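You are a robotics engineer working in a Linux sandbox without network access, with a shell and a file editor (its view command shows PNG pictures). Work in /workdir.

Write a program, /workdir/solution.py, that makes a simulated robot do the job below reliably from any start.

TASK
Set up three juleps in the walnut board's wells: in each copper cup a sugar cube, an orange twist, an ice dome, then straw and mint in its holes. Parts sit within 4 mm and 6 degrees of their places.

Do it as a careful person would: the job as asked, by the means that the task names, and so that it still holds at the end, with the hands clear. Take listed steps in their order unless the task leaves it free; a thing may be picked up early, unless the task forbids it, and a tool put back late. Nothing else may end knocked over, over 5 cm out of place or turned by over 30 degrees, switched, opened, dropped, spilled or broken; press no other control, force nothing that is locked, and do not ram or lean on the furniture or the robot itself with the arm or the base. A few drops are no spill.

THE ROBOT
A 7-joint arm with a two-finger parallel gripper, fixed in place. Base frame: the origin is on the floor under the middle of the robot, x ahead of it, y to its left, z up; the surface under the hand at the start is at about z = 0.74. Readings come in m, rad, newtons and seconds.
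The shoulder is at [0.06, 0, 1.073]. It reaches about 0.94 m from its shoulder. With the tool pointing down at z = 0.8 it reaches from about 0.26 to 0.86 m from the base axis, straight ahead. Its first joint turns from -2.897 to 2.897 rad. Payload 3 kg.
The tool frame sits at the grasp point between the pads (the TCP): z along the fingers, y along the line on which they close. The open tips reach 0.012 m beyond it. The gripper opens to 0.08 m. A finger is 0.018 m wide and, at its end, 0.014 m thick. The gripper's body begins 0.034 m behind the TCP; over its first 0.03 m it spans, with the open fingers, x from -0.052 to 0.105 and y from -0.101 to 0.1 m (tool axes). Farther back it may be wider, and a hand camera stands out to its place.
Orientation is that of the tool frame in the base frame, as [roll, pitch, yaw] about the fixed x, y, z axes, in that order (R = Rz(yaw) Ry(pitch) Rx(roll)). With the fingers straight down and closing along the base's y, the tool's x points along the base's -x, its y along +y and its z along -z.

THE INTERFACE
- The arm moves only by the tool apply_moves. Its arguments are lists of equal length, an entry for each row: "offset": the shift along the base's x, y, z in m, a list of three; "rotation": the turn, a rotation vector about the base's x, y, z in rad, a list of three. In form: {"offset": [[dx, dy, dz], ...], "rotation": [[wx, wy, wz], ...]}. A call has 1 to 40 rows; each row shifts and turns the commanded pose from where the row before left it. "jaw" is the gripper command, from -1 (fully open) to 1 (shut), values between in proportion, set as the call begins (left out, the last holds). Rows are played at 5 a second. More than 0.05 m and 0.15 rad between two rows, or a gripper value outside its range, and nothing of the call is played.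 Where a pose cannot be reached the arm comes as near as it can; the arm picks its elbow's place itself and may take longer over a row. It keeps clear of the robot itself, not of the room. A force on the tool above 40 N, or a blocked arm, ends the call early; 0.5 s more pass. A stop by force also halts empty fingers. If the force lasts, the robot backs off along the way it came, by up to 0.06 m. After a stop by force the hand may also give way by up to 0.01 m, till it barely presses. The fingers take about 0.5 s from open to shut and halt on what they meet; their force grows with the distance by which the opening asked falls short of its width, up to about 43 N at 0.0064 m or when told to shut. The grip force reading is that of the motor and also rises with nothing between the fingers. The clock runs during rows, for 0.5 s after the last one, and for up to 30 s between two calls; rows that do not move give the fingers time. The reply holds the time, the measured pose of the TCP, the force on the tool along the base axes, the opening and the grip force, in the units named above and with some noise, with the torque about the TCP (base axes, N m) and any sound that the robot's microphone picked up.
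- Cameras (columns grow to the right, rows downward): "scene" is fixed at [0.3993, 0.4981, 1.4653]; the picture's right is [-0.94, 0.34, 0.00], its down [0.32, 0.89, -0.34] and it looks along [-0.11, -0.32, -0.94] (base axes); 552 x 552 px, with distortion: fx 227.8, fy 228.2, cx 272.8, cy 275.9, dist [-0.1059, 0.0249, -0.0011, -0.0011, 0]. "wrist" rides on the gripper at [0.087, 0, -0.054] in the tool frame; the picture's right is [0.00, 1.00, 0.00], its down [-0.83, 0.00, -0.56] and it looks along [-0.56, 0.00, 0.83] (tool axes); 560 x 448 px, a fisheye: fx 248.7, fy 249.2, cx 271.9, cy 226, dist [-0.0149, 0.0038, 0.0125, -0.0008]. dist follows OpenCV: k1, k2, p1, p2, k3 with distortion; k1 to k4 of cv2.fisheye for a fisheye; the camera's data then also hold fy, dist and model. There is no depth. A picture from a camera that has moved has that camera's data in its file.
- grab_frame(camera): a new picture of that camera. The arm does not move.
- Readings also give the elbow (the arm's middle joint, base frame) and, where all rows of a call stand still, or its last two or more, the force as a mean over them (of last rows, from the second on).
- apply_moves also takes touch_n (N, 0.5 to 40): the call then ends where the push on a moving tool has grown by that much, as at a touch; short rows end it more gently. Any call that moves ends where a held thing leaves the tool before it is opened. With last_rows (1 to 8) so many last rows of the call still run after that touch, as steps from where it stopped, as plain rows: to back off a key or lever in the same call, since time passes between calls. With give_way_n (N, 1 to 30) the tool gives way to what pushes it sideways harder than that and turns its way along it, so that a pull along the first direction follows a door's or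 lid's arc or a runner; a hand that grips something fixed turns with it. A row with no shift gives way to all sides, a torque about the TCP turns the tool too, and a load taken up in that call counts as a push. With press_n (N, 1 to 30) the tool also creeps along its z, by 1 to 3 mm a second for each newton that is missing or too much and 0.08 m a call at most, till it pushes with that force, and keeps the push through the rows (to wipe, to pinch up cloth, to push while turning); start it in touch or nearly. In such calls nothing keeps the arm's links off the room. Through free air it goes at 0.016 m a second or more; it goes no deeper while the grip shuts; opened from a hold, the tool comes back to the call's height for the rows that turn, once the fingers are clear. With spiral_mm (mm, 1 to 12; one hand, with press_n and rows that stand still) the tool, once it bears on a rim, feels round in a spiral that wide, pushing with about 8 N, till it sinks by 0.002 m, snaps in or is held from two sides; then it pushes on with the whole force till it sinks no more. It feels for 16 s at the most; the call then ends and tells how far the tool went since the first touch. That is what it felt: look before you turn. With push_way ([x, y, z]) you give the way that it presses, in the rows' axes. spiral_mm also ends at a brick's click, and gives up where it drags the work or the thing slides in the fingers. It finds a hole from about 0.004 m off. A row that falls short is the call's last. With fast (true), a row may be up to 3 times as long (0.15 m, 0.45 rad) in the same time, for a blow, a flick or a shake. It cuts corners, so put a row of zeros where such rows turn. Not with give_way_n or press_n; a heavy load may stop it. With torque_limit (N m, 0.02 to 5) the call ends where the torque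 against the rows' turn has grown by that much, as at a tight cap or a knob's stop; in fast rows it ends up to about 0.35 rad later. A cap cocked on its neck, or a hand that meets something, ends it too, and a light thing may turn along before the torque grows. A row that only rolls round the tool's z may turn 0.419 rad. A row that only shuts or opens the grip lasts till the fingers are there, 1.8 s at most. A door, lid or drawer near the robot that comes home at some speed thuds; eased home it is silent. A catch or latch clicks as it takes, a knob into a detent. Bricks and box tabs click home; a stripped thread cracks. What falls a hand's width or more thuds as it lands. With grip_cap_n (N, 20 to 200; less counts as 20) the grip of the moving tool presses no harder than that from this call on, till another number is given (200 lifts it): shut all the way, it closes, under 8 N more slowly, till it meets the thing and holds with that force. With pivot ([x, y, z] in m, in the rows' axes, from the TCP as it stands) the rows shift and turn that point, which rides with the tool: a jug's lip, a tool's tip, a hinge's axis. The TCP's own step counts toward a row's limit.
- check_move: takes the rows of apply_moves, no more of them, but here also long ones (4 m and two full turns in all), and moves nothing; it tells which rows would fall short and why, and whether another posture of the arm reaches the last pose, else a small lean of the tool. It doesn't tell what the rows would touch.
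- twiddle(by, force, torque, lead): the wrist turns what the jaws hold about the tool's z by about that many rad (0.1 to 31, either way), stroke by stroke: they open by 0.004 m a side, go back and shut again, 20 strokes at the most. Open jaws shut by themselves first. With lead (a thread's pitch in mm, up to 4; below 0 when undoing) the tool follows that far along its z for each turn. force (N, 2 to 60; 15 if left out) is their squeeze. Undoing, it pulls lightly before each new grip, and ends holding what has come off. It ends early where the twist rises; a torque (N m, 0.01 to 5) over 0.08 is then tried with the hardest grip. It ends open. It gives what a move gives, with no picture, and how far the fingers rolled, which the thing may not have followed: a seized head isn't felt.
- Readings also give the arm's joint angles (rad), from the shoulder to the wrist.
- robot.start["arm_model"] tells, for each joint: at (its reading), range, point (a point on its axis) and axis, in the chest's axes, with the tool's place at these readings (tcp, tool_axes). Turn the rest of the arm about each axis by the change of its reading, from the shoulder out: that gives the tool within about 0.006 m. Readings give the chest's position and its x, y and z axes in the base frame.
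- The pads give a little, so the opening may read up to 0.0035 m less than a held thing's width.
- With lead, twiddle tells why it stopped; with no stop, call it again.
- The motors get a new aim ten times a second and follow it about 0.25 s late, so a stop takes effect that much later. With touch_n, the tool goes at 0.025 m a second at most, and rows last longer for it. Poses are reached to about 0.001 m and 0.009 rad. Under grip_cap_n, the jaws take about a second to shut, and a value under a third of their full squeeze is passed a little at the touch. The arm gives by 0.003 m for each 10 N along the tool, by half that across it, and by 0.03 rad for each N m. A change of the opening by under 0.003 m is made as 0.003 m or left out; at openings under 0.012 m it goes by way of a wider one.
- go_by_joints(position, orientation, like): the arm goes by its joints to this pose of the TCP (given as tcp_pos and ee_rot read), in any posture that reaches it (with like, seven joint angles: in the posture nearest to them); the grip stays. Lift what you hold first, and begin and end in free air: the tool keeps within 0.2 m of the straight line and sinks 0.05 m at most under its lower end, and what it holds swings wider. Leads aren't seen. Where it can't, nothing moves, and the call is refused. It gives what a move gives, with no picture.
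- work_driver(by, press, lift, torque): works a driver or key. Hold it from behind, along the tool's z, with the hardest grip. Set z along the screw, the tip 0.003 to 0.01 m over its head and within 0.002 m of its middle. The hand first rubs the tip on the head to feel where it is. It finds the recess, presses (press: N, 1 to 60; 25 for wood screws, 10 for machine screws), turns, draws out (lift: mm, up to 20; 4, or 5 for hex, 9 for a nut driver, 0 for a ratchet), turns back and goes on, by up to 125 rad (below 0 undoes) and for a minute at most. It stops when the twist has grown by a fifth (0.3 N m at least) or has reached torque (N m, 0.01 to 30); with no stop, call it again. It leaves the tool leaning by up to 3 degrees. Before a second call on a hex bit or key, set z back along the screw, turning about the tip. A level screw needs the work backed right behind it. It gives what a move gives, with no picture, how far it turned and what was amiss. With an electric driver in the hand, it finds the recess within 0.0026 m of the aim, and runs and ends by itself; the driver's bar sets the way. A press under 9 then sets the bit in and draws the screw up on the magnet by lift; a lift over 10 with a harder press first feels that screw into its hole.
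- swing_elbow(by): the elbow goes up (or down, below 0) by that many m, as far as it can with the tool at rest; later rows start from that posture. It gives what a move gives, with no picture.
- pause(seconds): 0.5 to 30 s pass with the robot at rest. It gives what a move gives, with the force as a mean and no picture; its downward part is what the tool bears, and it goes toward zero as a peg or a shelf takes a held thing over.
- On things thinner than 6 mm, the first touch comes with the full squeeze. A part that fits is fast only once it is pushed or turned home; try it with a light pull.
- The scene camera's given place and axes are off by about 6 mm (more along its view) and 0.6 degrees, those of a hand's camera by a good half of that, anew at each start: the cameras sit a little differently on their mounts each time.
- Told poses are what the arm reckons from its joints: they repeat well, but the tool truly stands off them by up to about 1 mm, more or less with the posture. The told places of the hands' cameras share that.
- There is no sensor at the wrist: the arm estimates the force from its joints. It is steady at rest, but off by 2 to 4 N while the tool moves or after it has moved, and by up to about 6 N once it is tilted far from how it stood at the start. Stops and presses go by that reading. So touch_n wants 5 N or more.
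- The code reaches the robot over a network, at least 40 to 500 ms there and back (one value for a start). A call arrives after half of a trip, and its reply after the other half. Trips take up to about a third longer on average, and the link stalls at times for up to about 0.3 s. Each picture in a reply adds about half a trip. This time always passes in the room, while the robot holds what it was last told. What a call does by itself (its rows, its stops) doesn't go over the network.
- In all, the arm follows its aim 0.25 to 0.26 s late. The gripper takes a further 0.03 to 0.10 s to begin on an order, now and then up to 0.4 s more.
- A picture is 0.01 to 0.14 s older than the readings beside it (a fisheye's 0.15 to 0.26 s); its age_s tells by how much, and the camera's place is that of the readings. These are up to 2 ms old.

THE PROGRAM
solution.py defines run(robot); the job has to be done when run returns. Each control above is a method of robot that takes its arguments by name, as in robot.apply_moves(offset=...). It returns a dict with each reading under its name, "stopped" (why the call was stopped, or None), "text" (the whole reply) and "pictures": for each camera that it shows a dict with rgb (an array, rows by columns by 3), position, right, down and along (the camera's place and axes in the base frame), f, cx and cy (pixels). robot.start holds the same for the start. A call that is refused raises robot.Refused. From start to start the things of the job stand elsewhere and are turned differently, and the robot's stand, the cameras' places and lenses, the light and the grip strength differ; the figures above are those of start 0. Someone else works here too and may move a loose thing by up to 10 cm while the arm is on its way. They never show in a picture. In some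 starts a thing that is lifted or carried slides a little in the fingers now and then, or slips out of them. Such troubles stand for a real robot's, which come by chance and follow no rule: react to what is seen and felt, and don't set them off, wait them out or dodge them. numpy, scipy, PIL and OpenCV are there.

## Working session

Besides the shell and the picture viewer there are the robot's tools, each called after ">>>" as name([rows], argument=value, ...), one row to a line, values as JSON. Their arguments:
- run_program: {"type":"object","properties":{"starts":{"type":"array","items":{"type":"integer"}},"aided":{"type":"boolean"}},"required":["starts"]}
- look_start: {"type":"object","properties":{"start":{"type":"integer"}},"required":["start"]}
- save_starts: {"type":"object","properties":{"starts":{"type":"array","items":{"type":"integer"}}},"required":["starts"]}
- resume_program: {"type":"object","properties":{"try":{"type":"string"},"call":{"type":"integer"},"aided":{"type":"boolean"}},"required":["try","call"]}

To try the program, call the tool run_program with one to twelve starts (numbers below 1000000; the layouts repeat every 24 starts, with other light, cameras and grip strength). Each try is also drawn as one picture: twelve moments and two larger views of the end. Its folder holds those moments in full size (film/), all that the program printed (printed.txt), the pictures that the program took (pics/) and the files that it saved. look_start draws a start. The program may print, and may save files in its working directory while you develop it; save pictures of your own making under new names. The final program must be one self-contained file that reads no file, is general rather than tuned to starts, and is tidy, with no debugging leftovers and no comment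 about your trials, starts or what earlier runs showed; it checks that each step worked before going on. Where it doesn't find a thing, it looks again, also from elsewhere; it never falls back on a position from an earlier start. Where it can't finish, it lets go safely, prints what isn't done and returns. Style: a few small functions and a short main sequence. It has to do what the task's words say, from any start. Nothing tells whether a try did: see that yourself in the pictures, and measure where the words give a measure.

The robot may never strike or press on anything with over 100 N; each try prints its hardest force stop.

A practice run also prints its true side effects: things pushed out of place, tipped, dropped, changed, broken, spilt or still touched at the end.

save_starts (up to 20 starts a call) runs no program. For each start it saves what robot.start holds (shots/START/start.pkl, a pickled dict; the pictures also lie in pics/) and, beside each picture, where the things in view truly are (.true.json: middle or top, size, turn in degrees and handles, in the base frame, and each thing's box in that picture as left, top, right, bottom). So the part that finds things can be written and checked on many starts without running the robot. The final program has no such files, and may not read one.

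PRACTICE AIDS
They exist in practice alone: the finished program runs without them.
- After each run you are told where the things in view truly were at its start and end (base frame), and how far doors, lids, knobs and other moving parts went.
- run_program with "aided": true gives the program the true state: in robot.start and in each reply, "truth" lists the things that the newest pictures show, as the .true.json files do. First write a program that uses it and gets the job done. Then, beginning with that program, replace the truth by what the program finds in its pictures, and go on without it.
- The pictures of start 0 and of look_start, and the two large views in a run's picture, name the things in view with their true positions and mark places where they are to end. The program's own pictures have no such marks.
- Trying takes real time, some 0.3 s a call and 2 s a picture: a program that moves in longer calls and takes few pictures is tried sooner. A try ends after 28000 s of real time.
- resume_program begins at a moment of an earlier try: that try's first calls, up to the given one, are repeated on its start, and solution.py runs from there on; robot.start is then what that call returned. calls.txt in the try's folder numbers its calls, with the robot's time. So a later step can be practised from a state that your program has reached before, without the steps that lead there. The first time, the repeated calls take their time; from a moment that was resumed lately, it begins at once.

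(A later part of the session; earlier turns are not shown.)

```bash
cd /workdir && cat src/f_stick.py src/c_pic.py; cat exp/log.py; cat dev.py
```

```text
# ------------------------------------------------------------------ finding straws and stalks

def leaf(picture):
    return ramp(np.minimum(-1.5 * picture.red - 0.6 * picture.blue, -0.9 * picture.blue + 0.05), 0.08, 0.32)


def soot(picture):
    return ramp(picture.light, -0.5, -1.15) * ramp(picture.red, 0.3, 0.15)


def thin(layer):
    """What is left of a layer without its broad patches."""
    return cv2.morphologyEx(layer, cv2.MORPH_TOPHAT, cv2.getStructuringElement(cv2.MORPH_ELLIPSE, (19, 19)))


def agreed_points(pictures, layers, middle, reach):
    """Points in the room on which the marked pixels of several pictures agree."""
    rng, cloud, levels = np.random.default_rng(0), [], COUNTER + np.arange(0.001, 0.14, 0.002)
    wide = [cv2.dilate(layer, np.ones((2, 2))) for layer in layers]
    for picture, layer in zip(pictures, layers):
        smooth = cv2.GaussianBlur(layer, (0, 0), 1.5)
        crest = (smooth >= cv2.dilate(smooth, np.ones((1, 3)))) | (smooth >= cv2.dilate(smooth, np.ones((3, 1))))
        pixels = np.argwhere(crest & (layer > 0.5) & (picture.free > 0))[:, ::-1]
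        if len(pixels):
            ground = picture.on_level(pixels, COUNTER + 0.03)
            pixels = pixels[np.maximum(np.abs(ground - middle)[:, :2].max(1) - reach,
                                       np.linalg.norm(ground - picture.place, axis=1) - 0.5) < 0.03]
        if len(pixels):
            pixels = rng.permutation(pixels)[:700]
            rays = picture.rays(pixels)[:, None]
            points = picture.place + rays * (levels[:, None] - picture.place[2]) / rays[..., 2:]
            others = [k for k, other in enumerate(pictures) if other is not picture]
            support = blend([pictures[k] for k in others], [wide[k] for k in others], points)
            cloud.append(points[np.arange(len(points)), support.argmax(1)][support.max(1) > 0.45])
    return np.vstack(cloud + [np.zeros((0, 3))])


def straight_runs(cloud, most=8):
    """Stretches of a stick's length that a cloud covers well, as their middle and direction."""
    rng, runs, cloud = np.random.default_rng(0), [], thinned(cloud, 0.002)
    while len(cloud) > 10 and len(runs) < most:
        best = (0, None)
        for a in cloud[rng.integers(len(cloud), size=150)]:
            near = cloud[np.linalg.norm(cloud - a, axis=1) < 0.1] - a
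            ways = unit(rng.permutation(near[np.linalg.norm(near, axis=1) > 0.03])[:30])
            along = ways @ near.T
            close = (near ** 2).sum(1) - along ** 2 < 0.0025 ** 2
            for k in np.argsort(-close.sum(1))[:6]:
                covered = len(np.unique(np.round(along[k, close[k]] / 0.004)))
                if covered > best[0]:
                    best = (covered, near[close[k]] + a)
        if best[0] < 9:
            break
        middle = best[1].mean(0)
        way = np.linalg.svd(best[1] - middle, full_matrices=False)[2][0]
        runs.append((middle, way))
        along = (cloud - middle) @ way
        cloud = cloud[(np.linalg.norm(cloud - middle - np.outer(along, way), axis=1) > 0.007) | (abs(along) > 0.1)]
    return runs


def fit_line(pictures, layers, start, end, radius):
    """Fits a stretch of a stick to the stripes that it makes in the pictures; tells the share that was met."""
    share = 0.0
    for reach in (0.005, 0.003):
        way, steps = unit(end - start), np.linspace(0, 1, 24)[:, None]
        points, span, marks = start + steps * (end - start), np.arange(-40, 41) * (reach + 2 * radius) / 40, []
        stripe = np.where(np.abs(span) < radius, 1.0, -1.0)[np.abs(span) < 2 * radius]
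        for picture, layer in zip(pictures, layers):
            across = unit(np.cross(way, points - picture.place))
            pixels, weight = picture.view_of(points[:, None] + span[:, None] * across[:, None])
            slant = np.linalg.norm(np.cross(way, unit(points - picture.place)), axis=1)
            match = ndimage.correlate1d(picture.at(layer, pixels), 2 * stripe / len(stripe), mode="nearest")
            match[:, np.abs(span) > reach] = -1.0
            crest = np.maximum(match - 0.7 * match.max(1, keepdims=True), 0.0) + 1e-9
            spot = points + across * (crest @ span / crest.sum(1))[:, None]
            normal = unit(np.cross(way, spot - picture.place))
            marks.append(np.c_[steps, normal, (normal * spot).sum(1), weight.min(1) * slant ** 2, match.max(1)])
        marks = np.vstack(marks)
        step, normal, level = marks[:, :1], marks[:, 1:4], marks[:, 4]
        weight, clear = marks[:, 5] / (marks[:, 5].max() + 1e-9), ramp(marks[:, 6], 0.15, 0.45)
        rows = np.c_[(1 - step) * normal, step * normal]
        ends = prior = np.r_[start, end]
        for _ in range(8):
            gap = (rows @ ends - level) / 0.0006
            trust = weight * clear / (1 + gap ** 2)
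            ends = prior + np.linalg.solve((rows.T * trust) @ rows + 0.01 * np.eye(6), (rows.T * trust) @ (level - rows @ prior))
        start, end = ends[:3], ends[3:]
        share = (weight * clear * (np.abs(gap) < 2)).sum() / (weight.sum() + 1e-9)
    return start, end, share


def line_end(pictures, layers, guess, way, reach):
    """Where a stripe that runs along way stops, near the guess, and how sharply."""
    span = np.arange(-reach, reach, 0.0004)
    profile = blend(pictures, layers, guess + np.outer(span, way))
    drop = -ndimage.gaussian_filter1d(profile, 5.0, order=1, mode="nearest")
    return guess + span[drop.argmax()] * way, drop.max() * 12.5


def fit_mint(pictures, middle, way):
    """The stalk whose stem runs through middle."""
    layers, span = [leaf(p) for p in pictures], np.arange(-0.11, 0.11, 0.002)
    line = middle + np.outer(span, way)
    green = [ramp(-1.5 * p.red - 0.6 * p.blue, 0.12, 0.3) for p in pictures]
    bulk = ndimage.gaussian_filter1d(blend(pictures, green, line[:, None] + ring_round(way, 0.007)).mean(1), 2.5)
    core, options = blend(pictures, layers, line), []
    for side in (1, -1):
        behind = side * (span[:, None] - span)
        stem = (behind > 0.015) & (behind < CROWN)
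        score = np.minimum(bulk, 0.6) + 0.2 * bulk + (stem * (core - bulk)).sum(1) / 47
        options.append((score.max(), side, score.argmax()))
    _, side, at = max(options)
    low, high, share = fit_line(pictures, layers, line[at] - 0.1 * side * way, line[at] - 0.022 * side * way, STEM_RADIUS)
    way = unit(high - low)
    foot, sharp = line_end(pictures, layers, low - 0.011 * way, -way, 0.008)
    if sharp < 0.3:
        foot = low + (0.1 - CROWN) * way
    grounded = min(foot[2], (foot + CROWN * way)[2] - 0.012) < COUNTER + 0.03
    return Part(MINT, foot, bearing(way), way, quality=share * (bulk[at] > 0.3) * grounded)


def find_mint(pictures, middle, reach):
    cloud = agreed_points(pictures, [thin(leaf(p)) for p in pictures], middle, reach + 0.06)
    return sure([fit_mint(pictures, *run) for run in straight_runs(cloud)], 0.42)


def fit_straw(pictures, middle, way):
    """The straw that runs through middle, measured from its upper end."""
    layers, way = [soot(p) for p in pictures], way * np.sign(way[2] + 1e-9)
    low, high, _ = fit_line(pictures, layers, middle - 0.025 * way, middle + 0.025 * way, STRAW_RADIUS)
    way = unit(high - low)
    line = (low + high) / 2 + np.outer(np.arange(-0.02, 0.11, 0.002), way)
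    stripe = blend(pictures, layers, line) - blend(pictures, layers, line[:, None] + ring_round(way, 0.009)).mean(1)
    top = line[np.argmax(np.cumsum(stripe - 0.25))]
    low, high, share = fit_line(pictures, layers, top - 0.08 * way, top - 0.008 * way, STRAW_RADIUS)
    way = unit(high - low)
    top, _ = line_end(pictures, layers, high + 0.008 * way, way, 0.012)
    foot = top - STICK * way
    if way[2] > 0.95 and abs(foot[2] - COUNTER - 0.012) < 0.014:
        return Part(STRAW, foot + (COUNTER + 0.006 - foot[2]) * way, way=way, quality=share)
    return Part(STRAW, foot, way=way, quality=0.0)


def find_straws(pictures, middle, reach):
    cloud = agreed_points(pictures, [thin(soot(p)) for p in pictures], middle, reach)
    return sure([fit_straw(pictures, *run) for run in straight_runs(cloud[cloud[:, 2] > COUNTER + 0.04], 12)], 0.6)


def stain(kind, picture):
    return leaf(picture) if kind is MINT else soot(picture)


def fit_planted(kind, pictures, seat):
    """The straw or stalk that stands in a dome's hole."""
    layers = [stain(kind, picture) for picture in pictures]
    rises = np.linspace(0.006, 0.034 if kind is MINT else 0.062, 8)[:, None]
    trials = np.stack(np.meshgrid(*[np.linspace(-1, 1, count) for count in (7, 7, 1, 13, 13, 1)]), -1).reshape(-1, 1, 6)
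    lines = seat + HOLE_DEPTH * UP + trials[..., :3] * [0.0045, 0.0045, 0] + rises * (UP + trials[..., 3:] * [0.16, 0.16, 0])
    line = lines[blend(pictures, [cv2.GaussianBlur(layer, (0, 0), 2) for layer in layers], lines).mean(1).argmax()]
    low, high, share = fit_line(pictures, layers, line[0], line[-1], kind.outline[0][1])
    way = unit(high - low)
    return Part(kind, low + way * (seat[2] - low[2]) / way[2], way=way, quality=share)


def fit_held(picture, kind, pose):
    """The straw or stalk that hangs from the fingers about at this pose, measured by its free end."""
    layers, radius = [stain(kind, picture)], kind.outline[0][1]
    length = pose.inverse()(picture.tool.p)[2]
    low, high, share = fit_line([picture], layers, pose(0.008 * UP), pose((length - 0.03) * UP), radius)
    way = unit(high - low)
    end, sharp = line_end([picture], layers, low - 0.008 * way, -way, 0.025)
    lens = picture.place + radius * unit(np.cross(way, np.cross(end - picture.place, way)))
    top, ray = high + 0.03 * way - lens, unit(end - picture.place)
    foot = lens + ray * (ray @ top + np.sqrt(max((ray @ top) ** 2 - top @ top + length ** 2, 0.0)))
    return hung(kind, pose, foot, lens + top, share * (sharp > 0.3))


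def still_shows(picture, part):
    """Tells whether a picture from just over a part shows it where it is thought to be."""
    kind = part.kind
    if kind in (STRAW, MINT):
        line = part.pose(np.outer(np.linspace(0.06, 0.115, 12), UP))
        return blend([picture], [cv2.dilate(stain(kind, picture), np.ones((7, 7)))], line).mean() > 0.5
    if part.way[2] < 0.9:
        return True
    seen, least = {CUP: lambda: (fit_cup([picture], part.pose(CUP_HEIGHT * UP)), 0.55),
                   DOME: lambda: (fit_dome([picture], part.pose(HOLE_HEIGHT * UP), part.yaw), 0.6),
                   CUBE: lambda: (fit_cube([picture], part.pose(CUBE_SIDE * UP)), 0.6),
                   TWIST: lambda: (fit_twist([picture], part.pose(TWIST_TOP * UP)), 0.35)}[kind]()
    return seen.quality > least and apart(seen.foot, part.foot) < 0.004


FINDERS = {BOARD.name: find_boards, CUP.name: find_cups, CUBE.name: find_cubes, TWIST.name: find_twists,
           DOME.name: find_domes, STRAW.name: find_straws, MINT.name: find_mint}


def find(kind, pictures, middle, reach, **where):
    """The things of a kind that the pictures show within reach of a place, the best seen first."""
    return [part for part in FINDERS[kind.name](pictures, middle, reach, **where) if apart(part.middle, middle) < reach]


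# ------------------------------------------------------------------ pictures

def told_axes(data):
    """A camera's right, down and along, as rows."""
    return Rotation.from_matrix([data["right"], data["down"], data["along"]]).as_matrix()


class Picture:
    """A picture of the hand camera, with the mapping between its pixels and the room."""

    def __init__(self, data, tool, width, mount, white):
        self.rgb, white = np.asarray(data["rgb"], np.uint8), np.float32(white)
        tones = np.log(cv2.GaussianBlur(np.float32(self.rgb), (0, 0), 0.6) / white + 0.04)
        self.layers = np.float16([(self.rgb / white).mean(2), tones.mean(2),
                                  tones[..., 0] - tones[..., 1], tones[..., 2] - tones[..., 1]])
        self.tool, self.width = tool, width
        self.told_place, self.told_axes = np.array(data["position"], float), told_axes(data)
        self.K = np.array([[data["f"], 0, data["cx"]], [0, data["fy"], data["cy"]], [0, 0, 1.0]])
        self.dist = np.array(data["dist"], float)
        self.remount(mount)
        self.free = self.free_pixels()

    gray = property(lambda self: np.float32(self.layers[0]))
    light = property(lambda self: np.float32(self.layers[1]))
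    red = property(lambda self: np.float32(self.layers[2]))
    blue = property(lambda self: np.float32(self.layers[3]))

    def remount(self, mount):
        """Applies the camera's measured offset from its told place: a turn and a shift in its own axes."""
        self.axes = turn(mount[:3]) @ self.told_axes
        self.place = self.told_place + mount[3:] @ self.told_axes

    def pixels(self, points):
        v = (np.asarray(points, np.float32) - np.float32(self.place)) @ np.float32(self.axes.T)
        r = np.hypot(v[..., 0], v[..., 1]) + 1e-9
        a = np.arctan2(r, v[..., 2])
        a2, k = a * a, np.float32(self.dist)
        scale = a * (1 + a2 * (k[0] + a2 * (k[1] + a2 * (k[2] + a2 * k[3])))) / r
        scale = np.where(a < 1.4, scale, 10 / r)
        return v[..., :2] * scale[..., None] * np.float32(self.K.diagonal()[:2]) + np.float32(self.K[:2, 2])

    def own_rays(self, pixels):
        flat = cv2.fisheye.undistortPoints(np.array(pixels, float).reshape(-1, 1, 2), self.K, self.dist)
        return unit(np.c_[flat.reshape(-1, 2), np.ones(len(flat))]).reshape(np.shape(pixels)[:-1] + (3,))

    def rays(self, pixels):
        return self.own_rays(pixels) @ self.axes

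    def on_level(self, pixels, z):
        rays = self.rays(pixels)
        return self.place + rays * (z - self.place[2]) / np.minimum(rays[..., 2:], -1e-3)

    def cover(self, mask, points):
        """Clears the pixels behind a convex body."""
        outline = cv2.convexHull(np.round(self.pixels(np.asarray(points))).astype(np.int32))
        cv2.fillConvexPoly(mask, outline, 0)

    def free_pixels(self):
        """The pixels that show the room: inside the lens circle and not hidden by the hand."""
        rows, columns = np.indices(self.rgb.shape[:2])
        radius = np.hypot(columns - self.K[0, 2], rows - self.K[1, 2])
        mask = (radius < 1.08 * self.K[0, 0]).astype(np.uint8)
        edge = self.pixels(self.tool([[0.021, y, -0.030] for y in np.linspace(-0.14, 0.14, 29)]))
        mask[rows > np.interp(columns, edge[:, 0], edge[:, 1])] = 0
        for side in (-1, 1):
            for part in ([(0.014, -0.002, 0.016), (-0.012, -0.002, 0.018)],
                         [(-0.004, -0.002, 0.016), (-0.024, 0.002, 0.028), (-0.036, 0.002, 0.028)]):
                self.cover(mask, self.tool([[x, side * (self.width / 2 + y), z] for z, *ys in part
                                                 for y in ys for x in (-0.012, 0.012)]))
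        mask[[0, -1]] = mask[:, [0, -1]] = 0
        return mask

    def view_of(self, points):
        """Where the points show, and how much this picture counts there."""
< truncated lines 279-280 >
...ffset ** 2).sum(-1)
        return pixels, self.at(self.free, pixels) * np.maximum(offset[..., 2], 0.0) ** 2 / square ** 2

    @staticmethod
    def at(image, pixels):
        flat = pixels.reshape(-1, 2).astype(np.float32)
        padded = np.resize(flat, (-(-len(flat) // 256), 256, 2))
        values = cv2.remap(image, padded, None, cv2.INTER_LINEAR)
        return values.reshape((-1,) + image.shape[2:])[:len(flat)].reshape(pixels.shape[:-1] + image.shape[2:])


class Grid:
    """Square cells over a patch of the counter."""

    def __init__(self, middle, reach, cell):
        self.cell = cell
        self.size = 2 * int(round(reach / cell)) + 1
        self.corner = np.array(middle[:2]) - cell * (self.size // 2)

    def points(self, z):
        rows, columns = np.indices((self.size, self.size))
        return np.float32(self.place(np.stack([columns, rows], -1), z))

    def place(self, cells, z):
        flat = self.corner + np.asarray(cells) * self.cell
        return np.concatenate([flat, np.broadcast_to(z, flat.shape[:-1])[..., None]], -1)

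    def cells(self, points):
        return (np.asarray(points)[..., :2] - self.corner) / self.cell

    def round(self, middle, radius):
        """Tells which cells lie near a place."""
        return np.float32(np.linalg.norm(self.points(0.0)[..., :2] - middle[:2], axis=-1) < radius)

    def mean(self, image, inside, reach, yaw=0.0):
        """The mean of an image round each cell, over the offsets x, y (turned by yaw) where inside(x, y) holds."""
        count = int(reach / self.cell) + 1
        y, x = np.mgrid[-count:count + 1, -count:count + 1] * self.cell
        mask = inside(np.cos(yaw) * x + np.sin(yaw) * y, np.cos(yaw) * y - np.sin(yaw) * x).astype(np.float32)
        return cv2.filter2D(image, -1, mask / mask.sum())

    def ring(self, image, inner, outer):
        return self.mean(image, lambda x, y: (np.hypot(x, y) >= inner) & (np.hypot(x, y) <= outer), outer)

    def box(self, image, yaw, length, width):
        return self.mean(image, lambda x, y: (abs(x) <= length) & (abs(y) <= width), np.hypot(length, width), yaw)

    def best(self, score, yaws, z):
        """The top value, place and yaw of a score that depends on a yaw."""
        (_, top, _, cell), yaw = max(((cv2.minMaxLoc(score(yaw)), yaw) for yaw in yaws), key=lambda found: found[0][1])
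        return top, self.place(cell, z), yaw

    def peaks(self, score, least, spacing, z, most=12):
        """The places of a score's local maxima, the highest first."""
        top = ndimage.maximum_filter(score, int(2 * spacing / self.cell) + 1)
        cells = np.argwhere((score >= top) & (score > least))
        places = []
        for cell in cells[np.argsort(-score[tuple(cells.T)])][:20 * most]:
            if all(apart(self.place(cell[::-1], z), other) > spacing for other in places):
                places.append(self.place(cell[::-1], z))
        return places[:most]


def blend(pictures, layers, points):
    """The mean over the pictures of what their layers show at the points."""
    total = weights = 0.0
    for picture, layer in zip(pictures, layers):
        pixels, weight = picture.view_of(points)
        weight = weight[..., None] if layer.ndim == 3 else weight
        total, weights = total + picture.at(layer, pixels) * weight, weights + weight
    return np.float32(total / (weights + 1e-3))


# ---------------------------------------------------------------- development log
import pickle, sys, traceback, time
np.set_printoptions(linewidth=200, suppress=True, precision=1)
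LOG = dict(frames=[], events=[], calls=[], tag=[], truth={})
_out = open('log.txt', 'w')
def say(*a):
    _print('%4d %6.1f' % (len(LOG['calls']), LOG['calls'][-1]['time_s'] if LOG['calls'] else 0), *a, file=_out, flush=True)
_print = print
def print(*a):
    say('PRINT', *a)
NAMES = {'copper cup': 'cup', 'sugar cube': 'cube', 'orange twist': 'twist', 'ice dome': 'dome', 'straw': 'straw', 'mint stalk': 'mint', 'walnut board': 'board'}
def true_of(part, at=None):
    at = part.middle if at is None else at
    T = [t for t in LOG.get('T', []) if NAMES[part.kind.name] in t['name'] and 'block' not in t['name']]
    return min(T, key=lambda t: np.linalg.norm(t['centre'] - at), default=None)
def versus(part):
    t = true_of(part)
    if t is None: return 'no truth'
    return 'true-est %s yaw %.0f tilt %d' % ((t['centre'] - part.middle) * 1e3, np.degrees(wrap(np.radians(t['yaw']) - part.yaw, 2 * np.pi / part.kind.turns)), t['tilt'])
class Spy:
    def __init__(s, robot): s.r = robot; s.start = robot.start; s.Refused = robot.Refused
    def __getattr__(s, name):
        f = getattr(s.r, name)
        def call(**k):
            r = f(**k)
            LOG['calls'].append({**{q: r.get(q) for q in ('time_s', 'tcp_pos', 'ee_rot', 'contact_force', 'grip_width', 'finger_force', 'stopped', 'joint angles', 'sound')}, 'name': name, 'tag': '/'.join(LOG['tag'])})
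            if r.get('time_s') is None: LOG['calls'][-1]['time_s'] = LOG['calls'][-2]['time_s']
            if name == 'grab_frame': LOG['T'] = r.get('truth', [])
            if r.get('stopped'): say('STOP', '/'.join(LOG['tag']), r['stopped'][:150], r.get('contact_force'), r.get('tcp_pos'))
            if name not in ('grab_frame', 'apply_moves'): say('CALL', name, r['text'][:100].replace('\n', ' '))
            elif 'short' in r['text']: say('SHORT', '/'.join(LOG['tag']), r['text'][:160].replace('\n', ' '))
            if r.get('sound'): say('SOUND', r['sound'])
            return r
        return call
def traced(name, after=None, owner=None):
    f = getattr(owner, name) if owner else globals()[name]
    def g(*a, **k):
        LOG['tag'].append(name)
        try: r = f(*a, **k)
        finally: LOG['tag'].pop()
        if after: after(r, *a, **k)
        return r
    setattr(owner, name, g) if owner else globals().__setitem__(name, g)
def _frame(r, hand):
    rec = dict(call=len(LOG['calls']), p=hand.pose.p, R=hand.pose.R, width=hand.width, tag='/'.join(LOG['tag']), truth=LOG['T'], step=LOG.get('step'),
               load=hand.load and hand.load.kind.name, held=hand.load and tuple(hand.held), cam={k: v for k, v in r[0].items() if k != 'rgb'})
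    LOG['frames'].append(rec); LOG['mount'], LOG['white'] = hand.mount, hand.white
    if hand.load:
        q = Part(hand.load.kind, [0, 0, 0]); q.pose = hand.pose @ hand.held; t = true_of(q)
        if t: say('   held', rec['tag'], 'off', (t['centre'] - q.middle) @ hand.pose.R * 1e3, 'tilt %d/%.0f' % (t['tilt'], np.degrees(np.arccos(min(q.way[2], 1)))), 'yaw %.0f' % np.degrees(wrap(np.radians(t['yaw']) - q.yaw, 2 * np.pi / q.kind.turns)), 'w %.1f f %.1f' % (hand.width * 1e3, hand.squeeze), 'level', turn_vector(q.pose.R @ turn(-q.yaw * UP))[:2] * 1e3 if q.way[2] > 0.99 else '')
def _inspect(r, counter, kind, well):
    seat = counter.place(kind, well); q = Part(kind, seat.p, bearing(seat.R[:, 0]))
    say('   inspect', kind.name, well, 'TRUE vs seat:', versus(q), '| seen', r and ('foot %s mid %s yaw %.1f tilt %.1f q %.2f' % ((r.foot - seat.p) @ seat.R * 1e3, (r.middle - q.middle) @ seat.R * 1e3, np.degrees(wrap(r.yaw - q.yaw, 2 * np.pi / kind.turns)), np.degrees(np.arccos(r.way[2])), r.quality)))
    LOG['events'].append(('inspect', len(LOG['frames']), kind.name, well, tuple(seat), true_of(q)))
def _survey(c, hand):
    say('survey mount', hand.mount * 1e3, [(NAMES[k.name], sum(p.kind is k for p in c.loose)) for k in KINDS[1:]], 'board %.0f' % np.degrees(wrap(c.board.yaw - c.far + np.pi / 2)))
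    LOG['counter'] = c
traced('frame', _frame, Hand)
traced('survey', _survey)
traced('inspect', _inspect)
traced('look_closely', lambda r, c, part, *a: say('   close', versus(part)))
traced('plan', lambda r, c, part, *a, **k: len(a) > 2 or say('   plan', part.middle * 1e3, '%.1f' % r[0], '' if r[1] is None else 'tilt %.2f' % np.arccos(-r[1].R[2, 2])), Counter)
traced('look_about', lambda r, c, kinds, spot: say('   about', [p.middle * 1e3 for p in c.loose if p.kind in kinds]), Counter)
traced('still_shows', lambda r, *a: r or say('   NOT THERE'))
traced('fit_held_cup', lambda r, pic, pose: say('   fit_cup q %.2f' % r.quality, 'moved', (r.foot - pose.p) @ pic.tool.R * 1e3, versus(r)))
def _level(r, h, axes): say('   level', (h.pose.R[:, 2] - axes[:, 2]) * 1e3, (told_axes(LOG['frames'][-1]['cam']).T @ tool_from_camera(h.sights)[0])[:, 2] * 1e3 - axes[:, 2] * 1e3)
traced('level', _level, Hand)
traced('settle', lambda r, h, goal, *a: say('   settle', (goal.p - (h.pose @ h.held).p)[:2] * 1e3), Hand)
traced('pinch_lightly', lambda r, h, *a: say('   pinch', r, h.width, h.squeeze), Hand)
traced('grip', None, Hand)
traced('fit_held', lambda r, pic, kind, pose: say('   fit_held q %.2f' % r.quality, 'moved', (r.foot - pose.p) @ pic.tool.R * 1e3, versus(r)))
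traced('choose', lambda r, c, o, part: say('   choose', part.middle * 1e3, '%.1f' % r[0], r[1] and r[1].inverse()(CROWN * UP) * 1e3), Counter)
traced('lay_out', lambda r, *a: say('   laid out'))
for _n in ('take', 'fetch', 'set_cup', 'set_dome', 'drop_in', 'thread_in', 'stand_up', 'recover', 'measure_load', 'put_back', 'reseat', 'set_down'): traced(_n)
_fit = fit
def fit(counter, kind, well):
    LOG['step'] = (kind.name, well); say('FIT', kind.name, well); return _fit(counter, kind, well)
_run = run
def run(robot):
    t = time.time()
    try: _run(Spy(robot))
    except Exception: say(traceback.format_exc()); _print('CRASH')
    say('END real %.0f' % (time.time() - t))
    c = LOG.pop('counter', None)
    if c: LOG.update(middle=c.middle, far=c.far, fixed=c.hand.relief.fixed, counter_map=c.hand.relief.counter, seats={(k.name, w): tuple(c.seat(k, w)) for k in KINDS[1:] for w in range(3) if c.host(k, w)})
    LOG['sights'] = c and c.hand.sights
    LOG['start'] = {k: v for k, v in robot.start.items() if k != 'pictures'}
    pickle.dump(LOG, open('log.pkl', 'wb'))
traced('fit_cup_and_well', lambda r, pic, pose, seat: say('   gap q %.2f' % r[0].quality, 'cup', ((r[0].foot - pose.p) @ pic.tool.R * 1e3)[:2], 'well', ((r[1].p - seat.p) @ pic.tool.R * 1e3)[:2]))
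traced('feel_in', lambda r, *a: r or say('   CAUGHT'))

def _contents(r, c, well, pictures):
    fl = c.floor(well)
    for p in r:
        pl = c.place(p.kind, well)
        say('   see', p.kind.name, 'q %.2f' % p.quality, versus(p), 'err', (p.foot - pl.p) @ pl.R[:, :2] * 1e3, '%.1f' % np.degrees(wrap(p.yaw - bearing(pl.R[:, 0]), 2 * np.pi / p.kind.turns)), 'lens', fl.inverse()(pictures[-1].place) * 1e3)
    LOG['events'].append(('see', len(LOG['frames']), len(pictures), tuple(fl), [(p.kind.name, tuple(p.pose), p.quality) for p in r], [t for t in LOG['T'] if apart(t['centre'], fl.p) < 0.03]))
traced('contents', _contents, Counter)
def _poke(r, hand, axes, floor, s, e):
    X = lambda z: '-' if z is None else '%.1f,%.1f' % (z.real * 1e3, z.imag * 1e3)
    say('   poke', X(s), X(e), 'did', X(r[0]), X(r[1]))
    LOG['events'].append(('poke', len(LOG['frames']), s, e, r, tuple(floor)))
traced('learn', lambda r, n, *a: say('   learn %.1f,%.1f +-%.1f' % (n.offsets.mean().real * 1e3, n.offsets.mean().imag * 1e3, n.offsets.std() * 1e3)), Nudger)
traced('unwind', lambda r, h, *a: say('   UNWIND'), Hand)
traced('poke', _poke)
traced('poker', lambda r, pl, stalk, seat: say('   poker', stalk.middle * 1e3, '%.1f' % r[0]), Planner)
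traced('nudge')
import glob,pickle,time,sys
exec(''.join(open(f).read() for f in sorted(glob.glob('/workdir/src/*.py'))))
COUNTER=0.74
def loadset(s,mount=None):
    d=pickle.load(open(f'/workdir/data/s{s}.pkl','rb'))
    if mount is None:
        try: mount=pickle.load(open('/workdir/data/mounts.pkl','rb'))[s]
        except Exception: mount=np.zeros(6)
    white=white_of([v['pic'] for v in d['views']])
    P=[Picture(v['pic'],Pose(v['p'],v['R']),v['width'],mount,white) for v in d['views']]
    return P,d
def truth(d,name): return [t for t in d['truth'] if name in t['name']]
def save(f,im): cv2.imwrite('/workdir/v/'+f,np.clip(im,0,255).astype(np.uint8)[...,::-1] if im.ndim==3 else np.clip(im,0,255).astype(np.uint8))
def tile(ims,cols):
    ims=list(ims)
    while len(ims)%cols: ims.append(np.zeros_like(ims[0]))
    return np.vstack([np.hstack(ims[i:i+cols]) for i in range(0,len(ims),cols)])
np.set_printoptions(linewidth=170,suppress=True,precision=2)
class Run:
    def __init__(s,name):
        s.dir=glob.glob(f'/workdir/runs/{name}*')[0] if '_' not in name else '/workdir/runs/'+name
        s.L=pickle.load(open(s.dir+'/log.pkl','rb')); s.F=s.L['frames']
        names=sorted(glob.glob(s.dir+'/pics/*_wrist.png'),key=lambda n:int(n.split('/')[-1].split('_')[0]))[1:]
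        for f,n in zip(s.F,names): f['file']=n
    def rgb(s,f): return cv2.imread(f['file'])[...,::-1]
    def pic(s,f): return Picture({**f['cam'],'rgb':s.rgb(f)},Pose(f['p'],f['R']),f['width'],s.L['mount'],s.L['white'])
    def sel(s,tag=None,kind=None,well=None): return [f for f in s.F if (tag is None or f['tag']==tag) and (kind is None or f['step'] and kind in f['step'][0]) and (well is None or f['step'] and f['step'][1]==well)]
def label(im,t):
    im=np.ascontiguousarray(im).astype(np.uint8); cv2.putText(im,str(t),(3,13),0,0.45,(255,255,0),1); return im
NM={'cup':CUP,'cube':CUBE,'twist':TWIST,'dome':DOME,'straw':STRAW,'mint':MINT,'board':BOARD}
def true_part(t):
    k=next((k for n,k in NM.items() if n in t['name'] and 'block' not in t['name']),None)
    if k is None: return None
    return Part(k,np.array(t['centre'])-UP*(k.outline[-1][0]/2 if k.outline else 0.011),np.radians(t['yaw']))
def relief_of(r):
    rel=Relief.__new__(Relief); rel.grid=Grid(r.L['middle'],0.8,0.002); rel.fixed=r.L['fixed']; return rel
import os
def scene(s):
    f=f'/workdir/data/scene{s}.pkl'
    if os.path.exists(f): d=pickle.load(open(f,'rb'))
    else:
        r=Run(sorted(os.path.basename(os.path.dirname(x)) for x in glob.glob(f'/workdir/runs/*_start{s}/log.pkl'))[-1])
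        P=[r.pic(f) for f in r.F if not f['step']][-31:]; o,n=r.L['middle'],r.L['far']; mid=o-0.1*heading(n)-0.03*heading(n+np.pi/2)
        parts=[(k.name,f.pose.p,f.pose.R) for k in KINDS for f in find(k,P,mid,0.45)[:3]]
        d=dict(o=o,n=n,parts=parts,points=surfaces(P),plain=plain_marble(P,o),start=r.L['start']); pickle.dump(d,open(f,'wb'))
    parts=[]
    for name,p,R in d['parts']:
        q=Part([k for k in KINDS if k.name==name][0],p); q.pose=Pose(p,R); parts.append(q)
    return d,parts
ALL=[72,73,74,3,100,101,102,103,104,105,106,107,108,109,110,111,16,17,18,19,20,21,22,23]
def sweep_of(s):
    d,parts=scene(s); r=Run(os.path.basename(d['run'])); r.L['mount']=d['mount']
    return [r.pic(f) for f in r.F if f['tag']=='survey'][-31:]
def ortho(P,mid,far,reach,cell,z=COUNTER+0.01):
    n=int(reach/cell); v,u=np.mgrid[-n:n,-n:n]*cell
    pts=np.float32(at_height(mid,z)+u[...,None]*heading(far-np.pi/2)-v[...,None]*heading(far))
    tot=w=0
    for p in P:
        px,wt=p.view_of(pts); wt=(wt/20)**6
        tot=tot+p.at(np.float32(p.rgb),px)*wt[...,None]; w=w+wt
    return tot/(w[...,None]+1e-20)
```

```bash
cd /workdir && cat src/g_room.py; cat ed.py; cat sm.sh lg.sh lr.sh; cat t60.py
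```

```text
# ------------------------------------------------------------------ what stands on the counter

class Pair:
    """The heights that two pictures, taken side by side from one level, show by stereo."""
    CELL, LEVEL, RANGE = 0.0013, COUNTER - 0.012, 128

    def __init__(self, a, b):
        self.lens, base = a.place, apart(a.place, b.place)
        along = heading(bearing(b.place - a.place))
        self.axes = self.CELL * np.array([np.cross(UP, along), along])
        self.corner = at_height(a.place, self.LEVEL) - np.array([277, 231 + self.RANGE]) @ self.axes
        rows, columns = np.indices((554, 540 + self.RANGE), np.int16)
        plane = np.dstack([rows, columns]) @ np.float32(self.axes) + np.float32(self.corner)
        spots = [picture.pixels(plane) for picture in (a, b)]
        lift = np.uint8(np.clip(110 * np.sqrt(np.arange(256) / 50), 0, 255))
        left, right = (lift[picture.at(picture.rgb, at)] for picture, at in zip((a, b), spots))
        matcher = cv2.StereoSGBM_create(0, self.RANGE, 5, P1=300, P2=2400, disp12MaxDiff=1, uniquenessRatio=10,
                                        speckleWindowSize=60, speckleRange=2, mode=cv2.STEREO_SGBM_MODE_SGBM_3WAY)
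        shift = np.float32(matcher.compute(left, right)) / 16
        free = [cv2.erode(p.at(p.free, at), np.ones((7, 7))) > 0 for p, at in zip((a, b), spots)]
        known = (shift > 0) & free[0] & free[1][rows, np.clip(columns - np.int16(shift), 0, columns)]
        points = plane + (np.float32(self.lens) - plane) * (shift / (float(base / self.CELL) + shift))[..., None]
        self.rise = np.float16(np.where(known, points[..., 2] - COUNTER, np.nan))
        raised = points[..., 2] > COUNTER + 0.012
        self.points = thinned(np.vstack([points[::2, ::2][(known & raised)[::2, ::2]],
                                         points[::12, ::12][(known & ~raised)[::12, ::12]]]), 0.003)

    def gap(self, points):
        """How far below the points the surface is seen, along the lines of sight; nan where unknown."""
        spot = self.lens + (points - self.lens) * ((self.LEVEL - self.lens[2]) / (points[:, 2:] - self.lens[2]))
        cells = np.round(self.axes @ (spot - self.corner).T / self.CELL ** 2)
        return points[:, 2] - COUNTER - ndimage.map_coordinates(np.float32(self.rise), cells, order=0, cval=np.nan)


def surfaces(pictures):
    """Points on the counter and on what stands there, where the stereo pairs of a row of pictures agree."""
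    pairs = [Pair(a, b) for a, b in zip(pictures, pictures[1:])
             if 0.03 < apart(a.place, b.place) < 0.12 and abs(a.place[2] - b.place[2]) < 0.004]
    kept = []
    for points in np.array_split(thinned(np.vstack([pair.points for pair in pairs]), 0.003), 8):
        gaps = np.array([pair.gap(points) for pair in pairs])
        agree, through = (np.abs(gaps) < 0.005).sum(0), (gaps > 0.012).sum(0)
        kept.append(points[(agree >= 3) & (agree > 0.8 * through)])
    return np.vstack(kept)


def plain_marble(pictures, middle):
    """A map of where the counter shows bright and without colour."""
    return blend(pictures, (ramp(p.light, -0.75, -0.45) * ramp(np.hypot(p.red, p.blue), 0.2, 0.12) for p in pictures),
                 Grid(middle, Relief.REACH, 0.004).points(COUNTER))


def hand_skin(width):
    """Points on the fingers, the gripper's body, the camera and the wrist, in the tool frame."""
    boxes = [([-0.021, -0.102, -0.044], [0.021, 0.102, -0.034], 0.005),
             ([-0.032, -0.104, -0.1], [0.032, 0.104, -0.042], 0.006),
             ([-0.052, -0.021, -0.085], [0.11, 0.021, -0.041], 0.006)]
    for side in (-1, 1):
        for back, front, thick in ((0.002, FINGERTIP, 0.015), (-0.01, 0.002, 0.02), (-0.034, -0.01, 0.026)):
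            boxes.append(([-PAD[0], side * width / 2, back], [PAD[0], side * (width / 2 + thick), front], 0.004))
    wrist = [radius * circle(40) - back * UP for back, radius in zip(np.arange(0.1, 0.3, 0.01), [0.047] * 5 + [0.062] * 15)]
    return np.vstack([box_skin(*box) for box in boxes] + wrist)


def tray_rim(parts, margin, height):
    """Points on the rim of the low tray in which these parts lie."""
    if len(parts) < 2:
        return np.zeros((0, 3))
    middle, size, angle = cv2.minAreaRect(np.float32([part.foot[:2] for part in parts]))
    half = np.r_[np.divide(size, 2) + margin, 0.0]
    points = box_skin(-half, half, 0.0015)
    points = points[(np.abs(points) > half - 0.005)[:, :2].any(1)]
    return Pose(at_height(middle, COUNTER + height), turn(np.radians(angle) * UP))(points)


class Relief:
    """The height of everything on the counter, to keep the hand and its load clear of it."""
    REACH = 0.8
    MARGINS = (0.0, 0.003, 0.006, 0.010, 0.016)
    FINES = (12.0, 3.0, 1.2, 0.5, 0.2)

    def __init__(self, points, plain, parts, middle, far):
        self.grid = Grid(middle, self.REACH, 0.002)
        self.counter = cv2.morphologyEx(self.drawn(points), cv2.MORPH_CLOSE, self.disc(0.02)) > 0
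        self.counter &= cv2.resize(plain, self.counter.shape) > 0.5
        own = cv2.dilate(self.drawn(np.vstack([part.pose(skin(part.kind)) for part in parts])), self.disc(0.011))
        small, domes = ([part for part in parts if part.kind in kinds] for kinds in ((CUBE, TWIST), (DOME,)))
        self.dish_rim = self.drawn(tray_rim(small, 0.028, 0.009))
        self.rims = np.maximum(self.dish_rim, self.drawn(tray_rim(domes, 0.039, 0.012)))
        dish = cv2.dilate(self.drawn(np.reshape([part.pose(0.025 * UP) for part in small], (-1, 3))), self.disc(0.05))
        self.taken = (dish > 0) | (own > COUNTER + 0.06)
        points = points[points[:, 2] > np.maximum(np.maximum(own + 0.015, dish), COUNTER + 0.018)[self.cells(points)]]
        area = self.patch_area(points)
        cards = points[((points - middle) @ far > 0.15) & (points[:, 2] > COUNTER + 0.045) & (area > 0.002)][::3]
        self.fixed = cv2.dilate(self.drawn(points[area > 0.00012]), np.ones((2, 2)))
        self.fixed = np.clip(cv2.medianBlur(self.fixed, 5), self.fixed - 0.005, self.fixed)
        for rise in np.arange(0, 0.22, 0.005):  # the tops of the leaning cards lie too near the camera for stereo
            higher = cards + rise * (UP + np.tan(np.radians(30)) * far)
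            self.fixed = np.maximum(self.fixed, cv2.dilate(self.drawn(higher[higher[:, 2] < 1.01]), np.ones((2, 2))))
        block = [part.pose(0.036 * UP) for part in parts if part.kind in (STRAW, MINT) and part.way[2] > 0.99]
        self.fixed = np.maximum(self.fixed, cv2.dilate(self.drawn(np.reshape(block, (-1, 3))), self.disc(0.012)))
        self.stand(parts)

    def patch_area(self, points):
        """The area of the connected patch that each point belongs to. Tiny patches are noise."""
        patches = cv2.morphologyEx(np.uint8(self.drawn(points) > 0), cv2.MORPH_CLOSE, np.ones((3, 3)))
        labels = cv2.connectedComponents(patches)[1]
        return np.bincount(labels.ravel())[labels[self.cells(points)]] * self.grid.cell ** 2

    def disc(self, radius):
        size = 2 * int(np.ceil(radius / self.grid.cell)) + 1
        return cv2.getStructuringElement(cv2.MORPH_ELLIPSE, (size, size))

    def cells(self, points):
        cells = np.clip(np.round(self.grid.cells(points)).astype(int), 0, self.grid.size - 1)
        return cells[..., 1], cells[..., 0]

    def drawn(self, points):
        image = np.zeros((self.grid.size, self.grid.size), np.float32)
        np.maximum.at(image, self.cells(points), points[:, 2].astype(np.float32))
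        return image

    def stand(self, parts):
        """Takes these parts as standing among the fixed things."""
        heights = np.maximum(self.fixed, self.drawn(np.vstack([part.pose(skin(part.kind)) for part in parts])))
        self.ceilings = [cv2.dilate(heights, self.disc(margin)) + margin for margin in self.MARGINS]
        return self

    def fine(self, points):
        """A cost that grows as the points come near to anything, or to what stands above them."""
        if points[:, 2].min() < COUNTER + 0.001:
            return np.inf
        cells = self.cells(points)
        depths = [(ceiling[cells] - points[:, 2]).max() for ceiling in self.ceilings]
        return (sum(fine * (0.3 + 0.7 * ramp(depth, 0, 0.015)) for fine, depth in zip(self.FINES, depths) if depth > 0)
                + 2 * ramp((self.rims[cells] - points[:, 2]).max(), 0.002, 0.006))

    def open_spots(self):
        """Places on the bare counter, those with the most room round them first."""
        def room(blocked):
            return cv2.distanceTransform(np.uint8(~blocked), cv2.DIST_L2, 5) * self.grid.cell

        level = np.minimum(room(~self.counter), room(self.taken | (self.ceilings[0] > 0)))
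        return self.grid.peaks(np.minimum(level, 0.09) + 0.2 * np.minimum(room(self.ceilings[0] > COUNTER + 0.04), 0.2)
                               + 0.01 * level, 0.06, 0.02, COUNTER, most=60)

    def headroom(self, points):
        """How far the points have to be raised to pass over everything."""
        return (np.maximum(self.ceilings[-1][self.cells(points)], COUNTER + 0.03) - points[:, 2]).max()
def sub(f,a,b,n=1):
    f='/workdir/src/'+f if '/' not in f else f
    s=open(f).read(); assert a in s,(f,a); open(f,'w').write(s.replace(a,b,n))
def cut(f,a,b,new=''):
    f='/workdir/src/'+f if '/' not in f else f
    s=open(f).read(); i=s.index(a); j=s.index(b,i+1) if b else len(s); open(f,'w').write(s[:i]+new+s[j:])
#!/bin/bash
# usage: sm.sh run  -> per start: troubles and last inspection per part
for d in runs/$1_start*; do n=$(basename $d); echo "== $n $(grep END $d/log.txt | awk '{print $1,"calls",$5,"s"}')"
python3 - $d/log.txt <<'P'
import sys,re,collections
step=None; out=collections.OrderedDict(); seen={}; t0={}
for l in open(sys.argv[1]):
    w=l.split()
    if len(w)<3: continue
    if w[2]=='FIT': step=w[-2][:5]+w[-1]; out.setdefault(step,[]); t0[step]=w[0]
    elif w[2]=='PRINT':
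        t=' '.join(w[3:]); t=re.sub(r'\b(a|an|the|copper|sugar|orange|ice|stalk) ','',t)[:26]; out.setdefault(step,[]).append('%s:%s'%(w[0],t))
    elif w[2]=='inspect':
        m=re.search(r'true-est \[(.*?)\] yaw (\S+) tilt (\d+)',l)
        if m:
            v=[float(x) for x in m.group(1).split()]; e=sum(x*x for x in v)**.5; y=0 if step[:3] in('cup','str','sta') or 'straw' in l else abs(float(m.group(2)))
            out[step].append('(%.1f %d %s%s)'%(e,y,m.group(3),' X' if e>4 or y>6 or int(m.group(3))>6 else ''))
        else: out[step].append('(?)')
    elif w[2]=='see':
        m=re.search(r'true-est \[(.*?)\] yaw (\S+) tilt (\d+) err \[(.*?)\] (\S+)',l)
        if m:
            v=[float(x) for x in m.group(4).split()]; e=sum(x*x for x in v)**.5; tl=int(m.group(3)); tl=abs((tl+45)%90-45) if w[4]=='cube' else tl
            seen.setdefault(step,{})[w[4]]='(%s %.1f %d %d%s)'%(w[4][0],e,abs(float(m.group(5))),tl,' X' if e>3.5 or abs(float(m.group(5)))>5.5 or tl>5 else '')
    elif 'Traceback' in l: out.setdefault(step,[]).append('CRASH')
    elif w[2]=='laid': out[step].append('laid')
    elif w[2]=='poke': out[step].append('poke')
    elif w[2]=='UNWIND' and step: pass
    elif w[2]=='CAUGHT': out[step].append('c')
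for k,v in out.items():
    if k in seen: v=v+[''.join(seen[k].values())]
    if len(v)!=1 or 'X' in v[0] or v[0][0]!='(':
        r=[]
        for x in v:
            key=x.split(':')[-1]
            if r and r[-1][1]==key: r[-1][2]+=1
            else: r.append([x,key,1])
        print('  ',k,'@'+t0.get(k,''),' '.join(x+('*%d'%n if n>1 else '') for x,_,n in r)[:330])
P
done
#!/bin/bash
# usage: lg.sh run_dir [from-pattern] [to-pattern]
sed -e 's/stopped in row \([0-9]*\): the force on the tool changed.*as the tool got/touch r\1/; s/; the commanded pose is now the measured one//; s/TRUE vs seat: true-est/T/; s/true-est/t-e/; s/  */ /g; s/\[ /[/g' runs/$1/log.txt | awk '{$2="";print}' | awk '{k=$0; sub(/^[0-9]+ +/,"",k); if(k!=p)print; p=k}' | cut -c1-170
#!/bin/bash
# usage: lr.sh run from to  (call numbers)
./lg.sh $1 | awk -v a=$2 -v b=$3 '$1>=a && $1<=b' | grep -v -E "CALL swing|settle|  level " | sed -e 's/ level \[.*//; s/thread_in/thr/; s/measure_load/ml/'
from dev import *
class Fake: pass
def setup(s):
    d,parts=scene(s); o,n=d['o'],d['n']; h=Fake(); h.joints=Kinematics(d['start']); h.load=None
    c=Counter(h,o,n); c.board=parts[0].face(n-np.pi/2); c.loose=[p.face(n-np.pi/2) if p.kind in(CUBE,TWIST,DOME) else p for p in parts[1:] if p.kind is not BOARD]
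    h.relief=Relief(d['points'],d['plain'],c.things(),o,heading(n)); c.planner=Planner(h.joints,h.relief)
    return c
def put(c,p,kind,w): p.pose=c.seat(kind,w); c.loose.remove(p); c.placed[w][kind]=p; c.refresh()
if __name__=='__main__':
  for s in ALL[int(sys.argv[1])::2]:
    c=setup(s); t=time.time(); txt=''
    for kind in KINDS[1:]:
        txt+=' '+kind.name.split()[-1][:2].upper()
        for w in (2,1,0):
            seat=c.seat(kind,w); L=[p for p in c.loose if p.kind is kind]
            if not L: txt+=' -'; continue
            cost,g,spin,p=min([(*c.plan(p,seat,c.host(kind,w)),p) for p in L],key=lambda x:x[0])
            if kind is MINT and cost>3.5:
                cc,p=min([(c.choose(crown_grasps(p),p)[0],p) for p in L],key=lambda x:x[0]); txt+=' [%.1f/%.1f]'%(cost,cc)
            else: txt+=' %.1f'%cost
            put(c,p,kind,w)
    print('%2d'%(s%24),txt,flush=True)
```

```bash
cd /workdir && ./sm.sh 051 | cut -c1-400; ls runs | tail -12
```

```text
== 051_start112 1457 calls 2390 s
   cup0 @162 c (0.8 0 0)
   twist1 @436 454:fingers met something besi*2 (c 1.4 0 0)(t 1.8 0 0)
   twist0 @503 516:fingers met something besi (c 1.8 0 0)(t 2.1 1 0)
   dome0 @624 (88.3 0 0 X)
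   straw1 @723 (88.2 0 0 X)
   stalk2 @834 laid (4.7 0 8 X) (3.2 0 4)*3
   stalk1 @1034 laid (84.8 0 4 X)*6
   stalk0 @1319 1333:mint isn't where it was laid (3.9 0 7 X) (3.7 0 2)
== 051_start113 1505 calls 2734 s
   cube2 @199 poke*4 (c 0.9 0 0)
   cube1 @365 389:cube isn't where it was (c 0.7 0 0)
   twist0 @574 590:fingers met something besi*7 (c 2.1 1 0)(t 1.1 1 0)
   dome1 @757 777:dome slipped from fingers (1.4 0 0)
   dome0 @822 (88.6 0 0 X)
   straw1 @905 (89.1 0 0 X)
   stalk2 @1021 (3.9 0 8 X) (2.9 0 4) (3.0 0 5) (3.9 0 4) (2.9 0 4)
   stalk1 @1231 1252:fingers missed mint stalk*2 1284:mint isn't where it was laid (4.5 0 8 X) (3.8 0 7 X) (3.9 0 6)
   stalk0 @1452 1467:fingers missed mint stalk*3 1503:mint is out of reach 1503:not done: mint of julep 1
== 051_start114 1980 calls 3418 s
   cube2 @203 poke*3 (c 0.3 0 0)
   twist1 @494 507:fingers met something besi*2 (c 2.6 0 0)(t 0.6 1 0)
   twist0 @557 570:fingers met something besi*2 (c 0.2 0 0)(t 1.5 1 0)
   dome2 @617 (172.4 3 0 X)
   straw2 @745 c (0.8 0 0)
   straw0 @888 c (88.1 0 0 X)
   stalk2 @959 (4.2 0 7 X) (3.7 0 6)*2 (3.8 0 6) (3.8 0 5) (4.5 0 8 X) (3.7 0 6)*2 (3.8 0 6) (4.7 0 6 X) (3.7 0 6)*3 1523:not done: mint of julep 3
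   stalk1 @1523 laid (4.3 0 7 X) (5.2 0 8 X) (4.0 0 6) (3.8 0 4) (4.0 0 4) (3.0 0 4)
   stalk0 @1822 1844:fingers missed mint stalk 1860:mint isn't where it was laid (85.2 0 4 X)*2
== 051_start115 2439 calls 4213 s
   cup0 @166 196:cup isn't where it was 227:cup doesn't hang as it sho*5 (1.5 0 0)
   cube2 @415 laid (c 0.9 0 0)
   cube0 @554 poke*2 (c 0.8 1 0)
   twist2 @675 poke*4 (c 1.0 0 0)(t 1.0 1 0)
   stalk2 @1221 (4.3 0 8 X) (3.2 0 2)
   stalk1 @1314 laid (3.8 0 7 X) (4.8 0 8 X)*4 (4.7 0 6 X) (4.8 0 8 X)*2 c (3.8 0 7 X) (4.7 0 8 X) (5.4 0 8 X) (4.7 0 6 X) 1893:not done: mint of julep 2
   stalk0 @1893 laid (6.2 0 7 X) (4.3 0 8 X) (4.3 0 6 X) (3.2 0 6) (3.3 0 6) (2.4 0 8 X) (3.0 0 8 X) (2.4 0 3) (3.8 0 6) (3.8 0 8 X) (3.0 0 8 X) (2.3 0 2) 2437:not done: mint of julep 1
== 051_start116 1934 calls 3177 s
   cube1 @283 poke*2 (c 1.4 0 0)
   twist0 @552 568:fingers met something besi*8 683:twist is out of reach 683:not done: twist of julep 1
   dome0 @763 (87.3 1 0 X)
   straw0 @925 (86.5 0 0 X)
   stalk2 @996 (4.1 0 7 X) (4.5 0 5 X) (2.8 0 4)
   stalk1 @1133 laid (3.9 0 7 X) (4.0 0 3 X) (5.5 0 6 X) (6.4 0 8 X) (4.0 0 4 X) (4.8 0 6 X) (3.1 0 3)
   stalk0 @1463 laid (85.0 0 3 X)*10
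== 051_start118 1533 calls 2461 s
   cup0 @163 c*15 332:cup catches on edge of its c*9 (0.8 0 0)
   cube0 @627 laid poke*3 (c 2.6 1 0)
   twist0 @870 883:fingers met something besi (c 2.7 0 0)(t 1.6 1 0)
   stalk2 @1221 (5.6 0 8 X) (3.3 0 5)
   stalk0 @1370 1379:arm met something on its w*2 laid (4.5 0 8 X) c (3.1 0 2)
== 051_start119 2192 calls 3248 s
   cup2 @78 c*15 262:cup catches on edge of its 280:cup isn't where it was c*15 460:cup catches on edge of its 478:cup isn't where it was c*15 673:cup catches on edge of its c*15 860:cup catches on edge of its 878:cup isn't where it was c*15 1063:cup catches on edge of its 1087:cup isn't where it was*2 (1.7 0 0)
   cup1 @1153 1172:cup slipped from fingers 1243:no cup can be found 1243:not done: cup of julep 2
   cup0 @1243 1307:no cup can be found 1307:not done: cup of julep 1
   cube2 @1307 laid poke 1457:not done: cube of julep 2 1457:not done: cube of julep 1 (c 2.1 2 0)
   twist2 @1457 1510:not done: twist of julep 2 1510:not done: twist of julep 1 (c 2.0 1 0)(t 1.4 0 0)
   dome2 @1510 1524:dome isn't where it was (1.3 2 0) 1560:not done: dome of julep 2 1560:not done: dome of julep 1
   straw2 @1560 1676:fingers missed straw*2 c*2 (489.7 0 0 X) 1887:straw didn't arrive in its (490.6 0 0 X) 2016:not done: straw of julep 2 2016:not done: straw of julep 1
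   stalk2 @2016 2035:mint slipped from fingers 2064:mint isn't where it was laid (389.2 0 83 X)*2 2188:not done: mint of julep 2 2188:not done: mint of julep 1
== 051_start131 1111 calls 1784 s
   twist2 @391 poke (c 1.0 0 0)(t 1.8 2 0)
   dome0 @659 (88.2 0 0 X)
   straw0 @829 (89.2 0 0 X)
   stalk2 @897 (231.9 0 88 X)*2
   stalk1 @982 laid (5.3 0 7 X) (2.1 0 2)
   stalk0 @1109 1109:mint is out of reach 1109:not done: mint of julep 1
050_start100
050_start104
050_start109
050_start137
051_start112
051_start113
051_start114
051_start115
051_start116
051_start118
051_start119
051_start131
```

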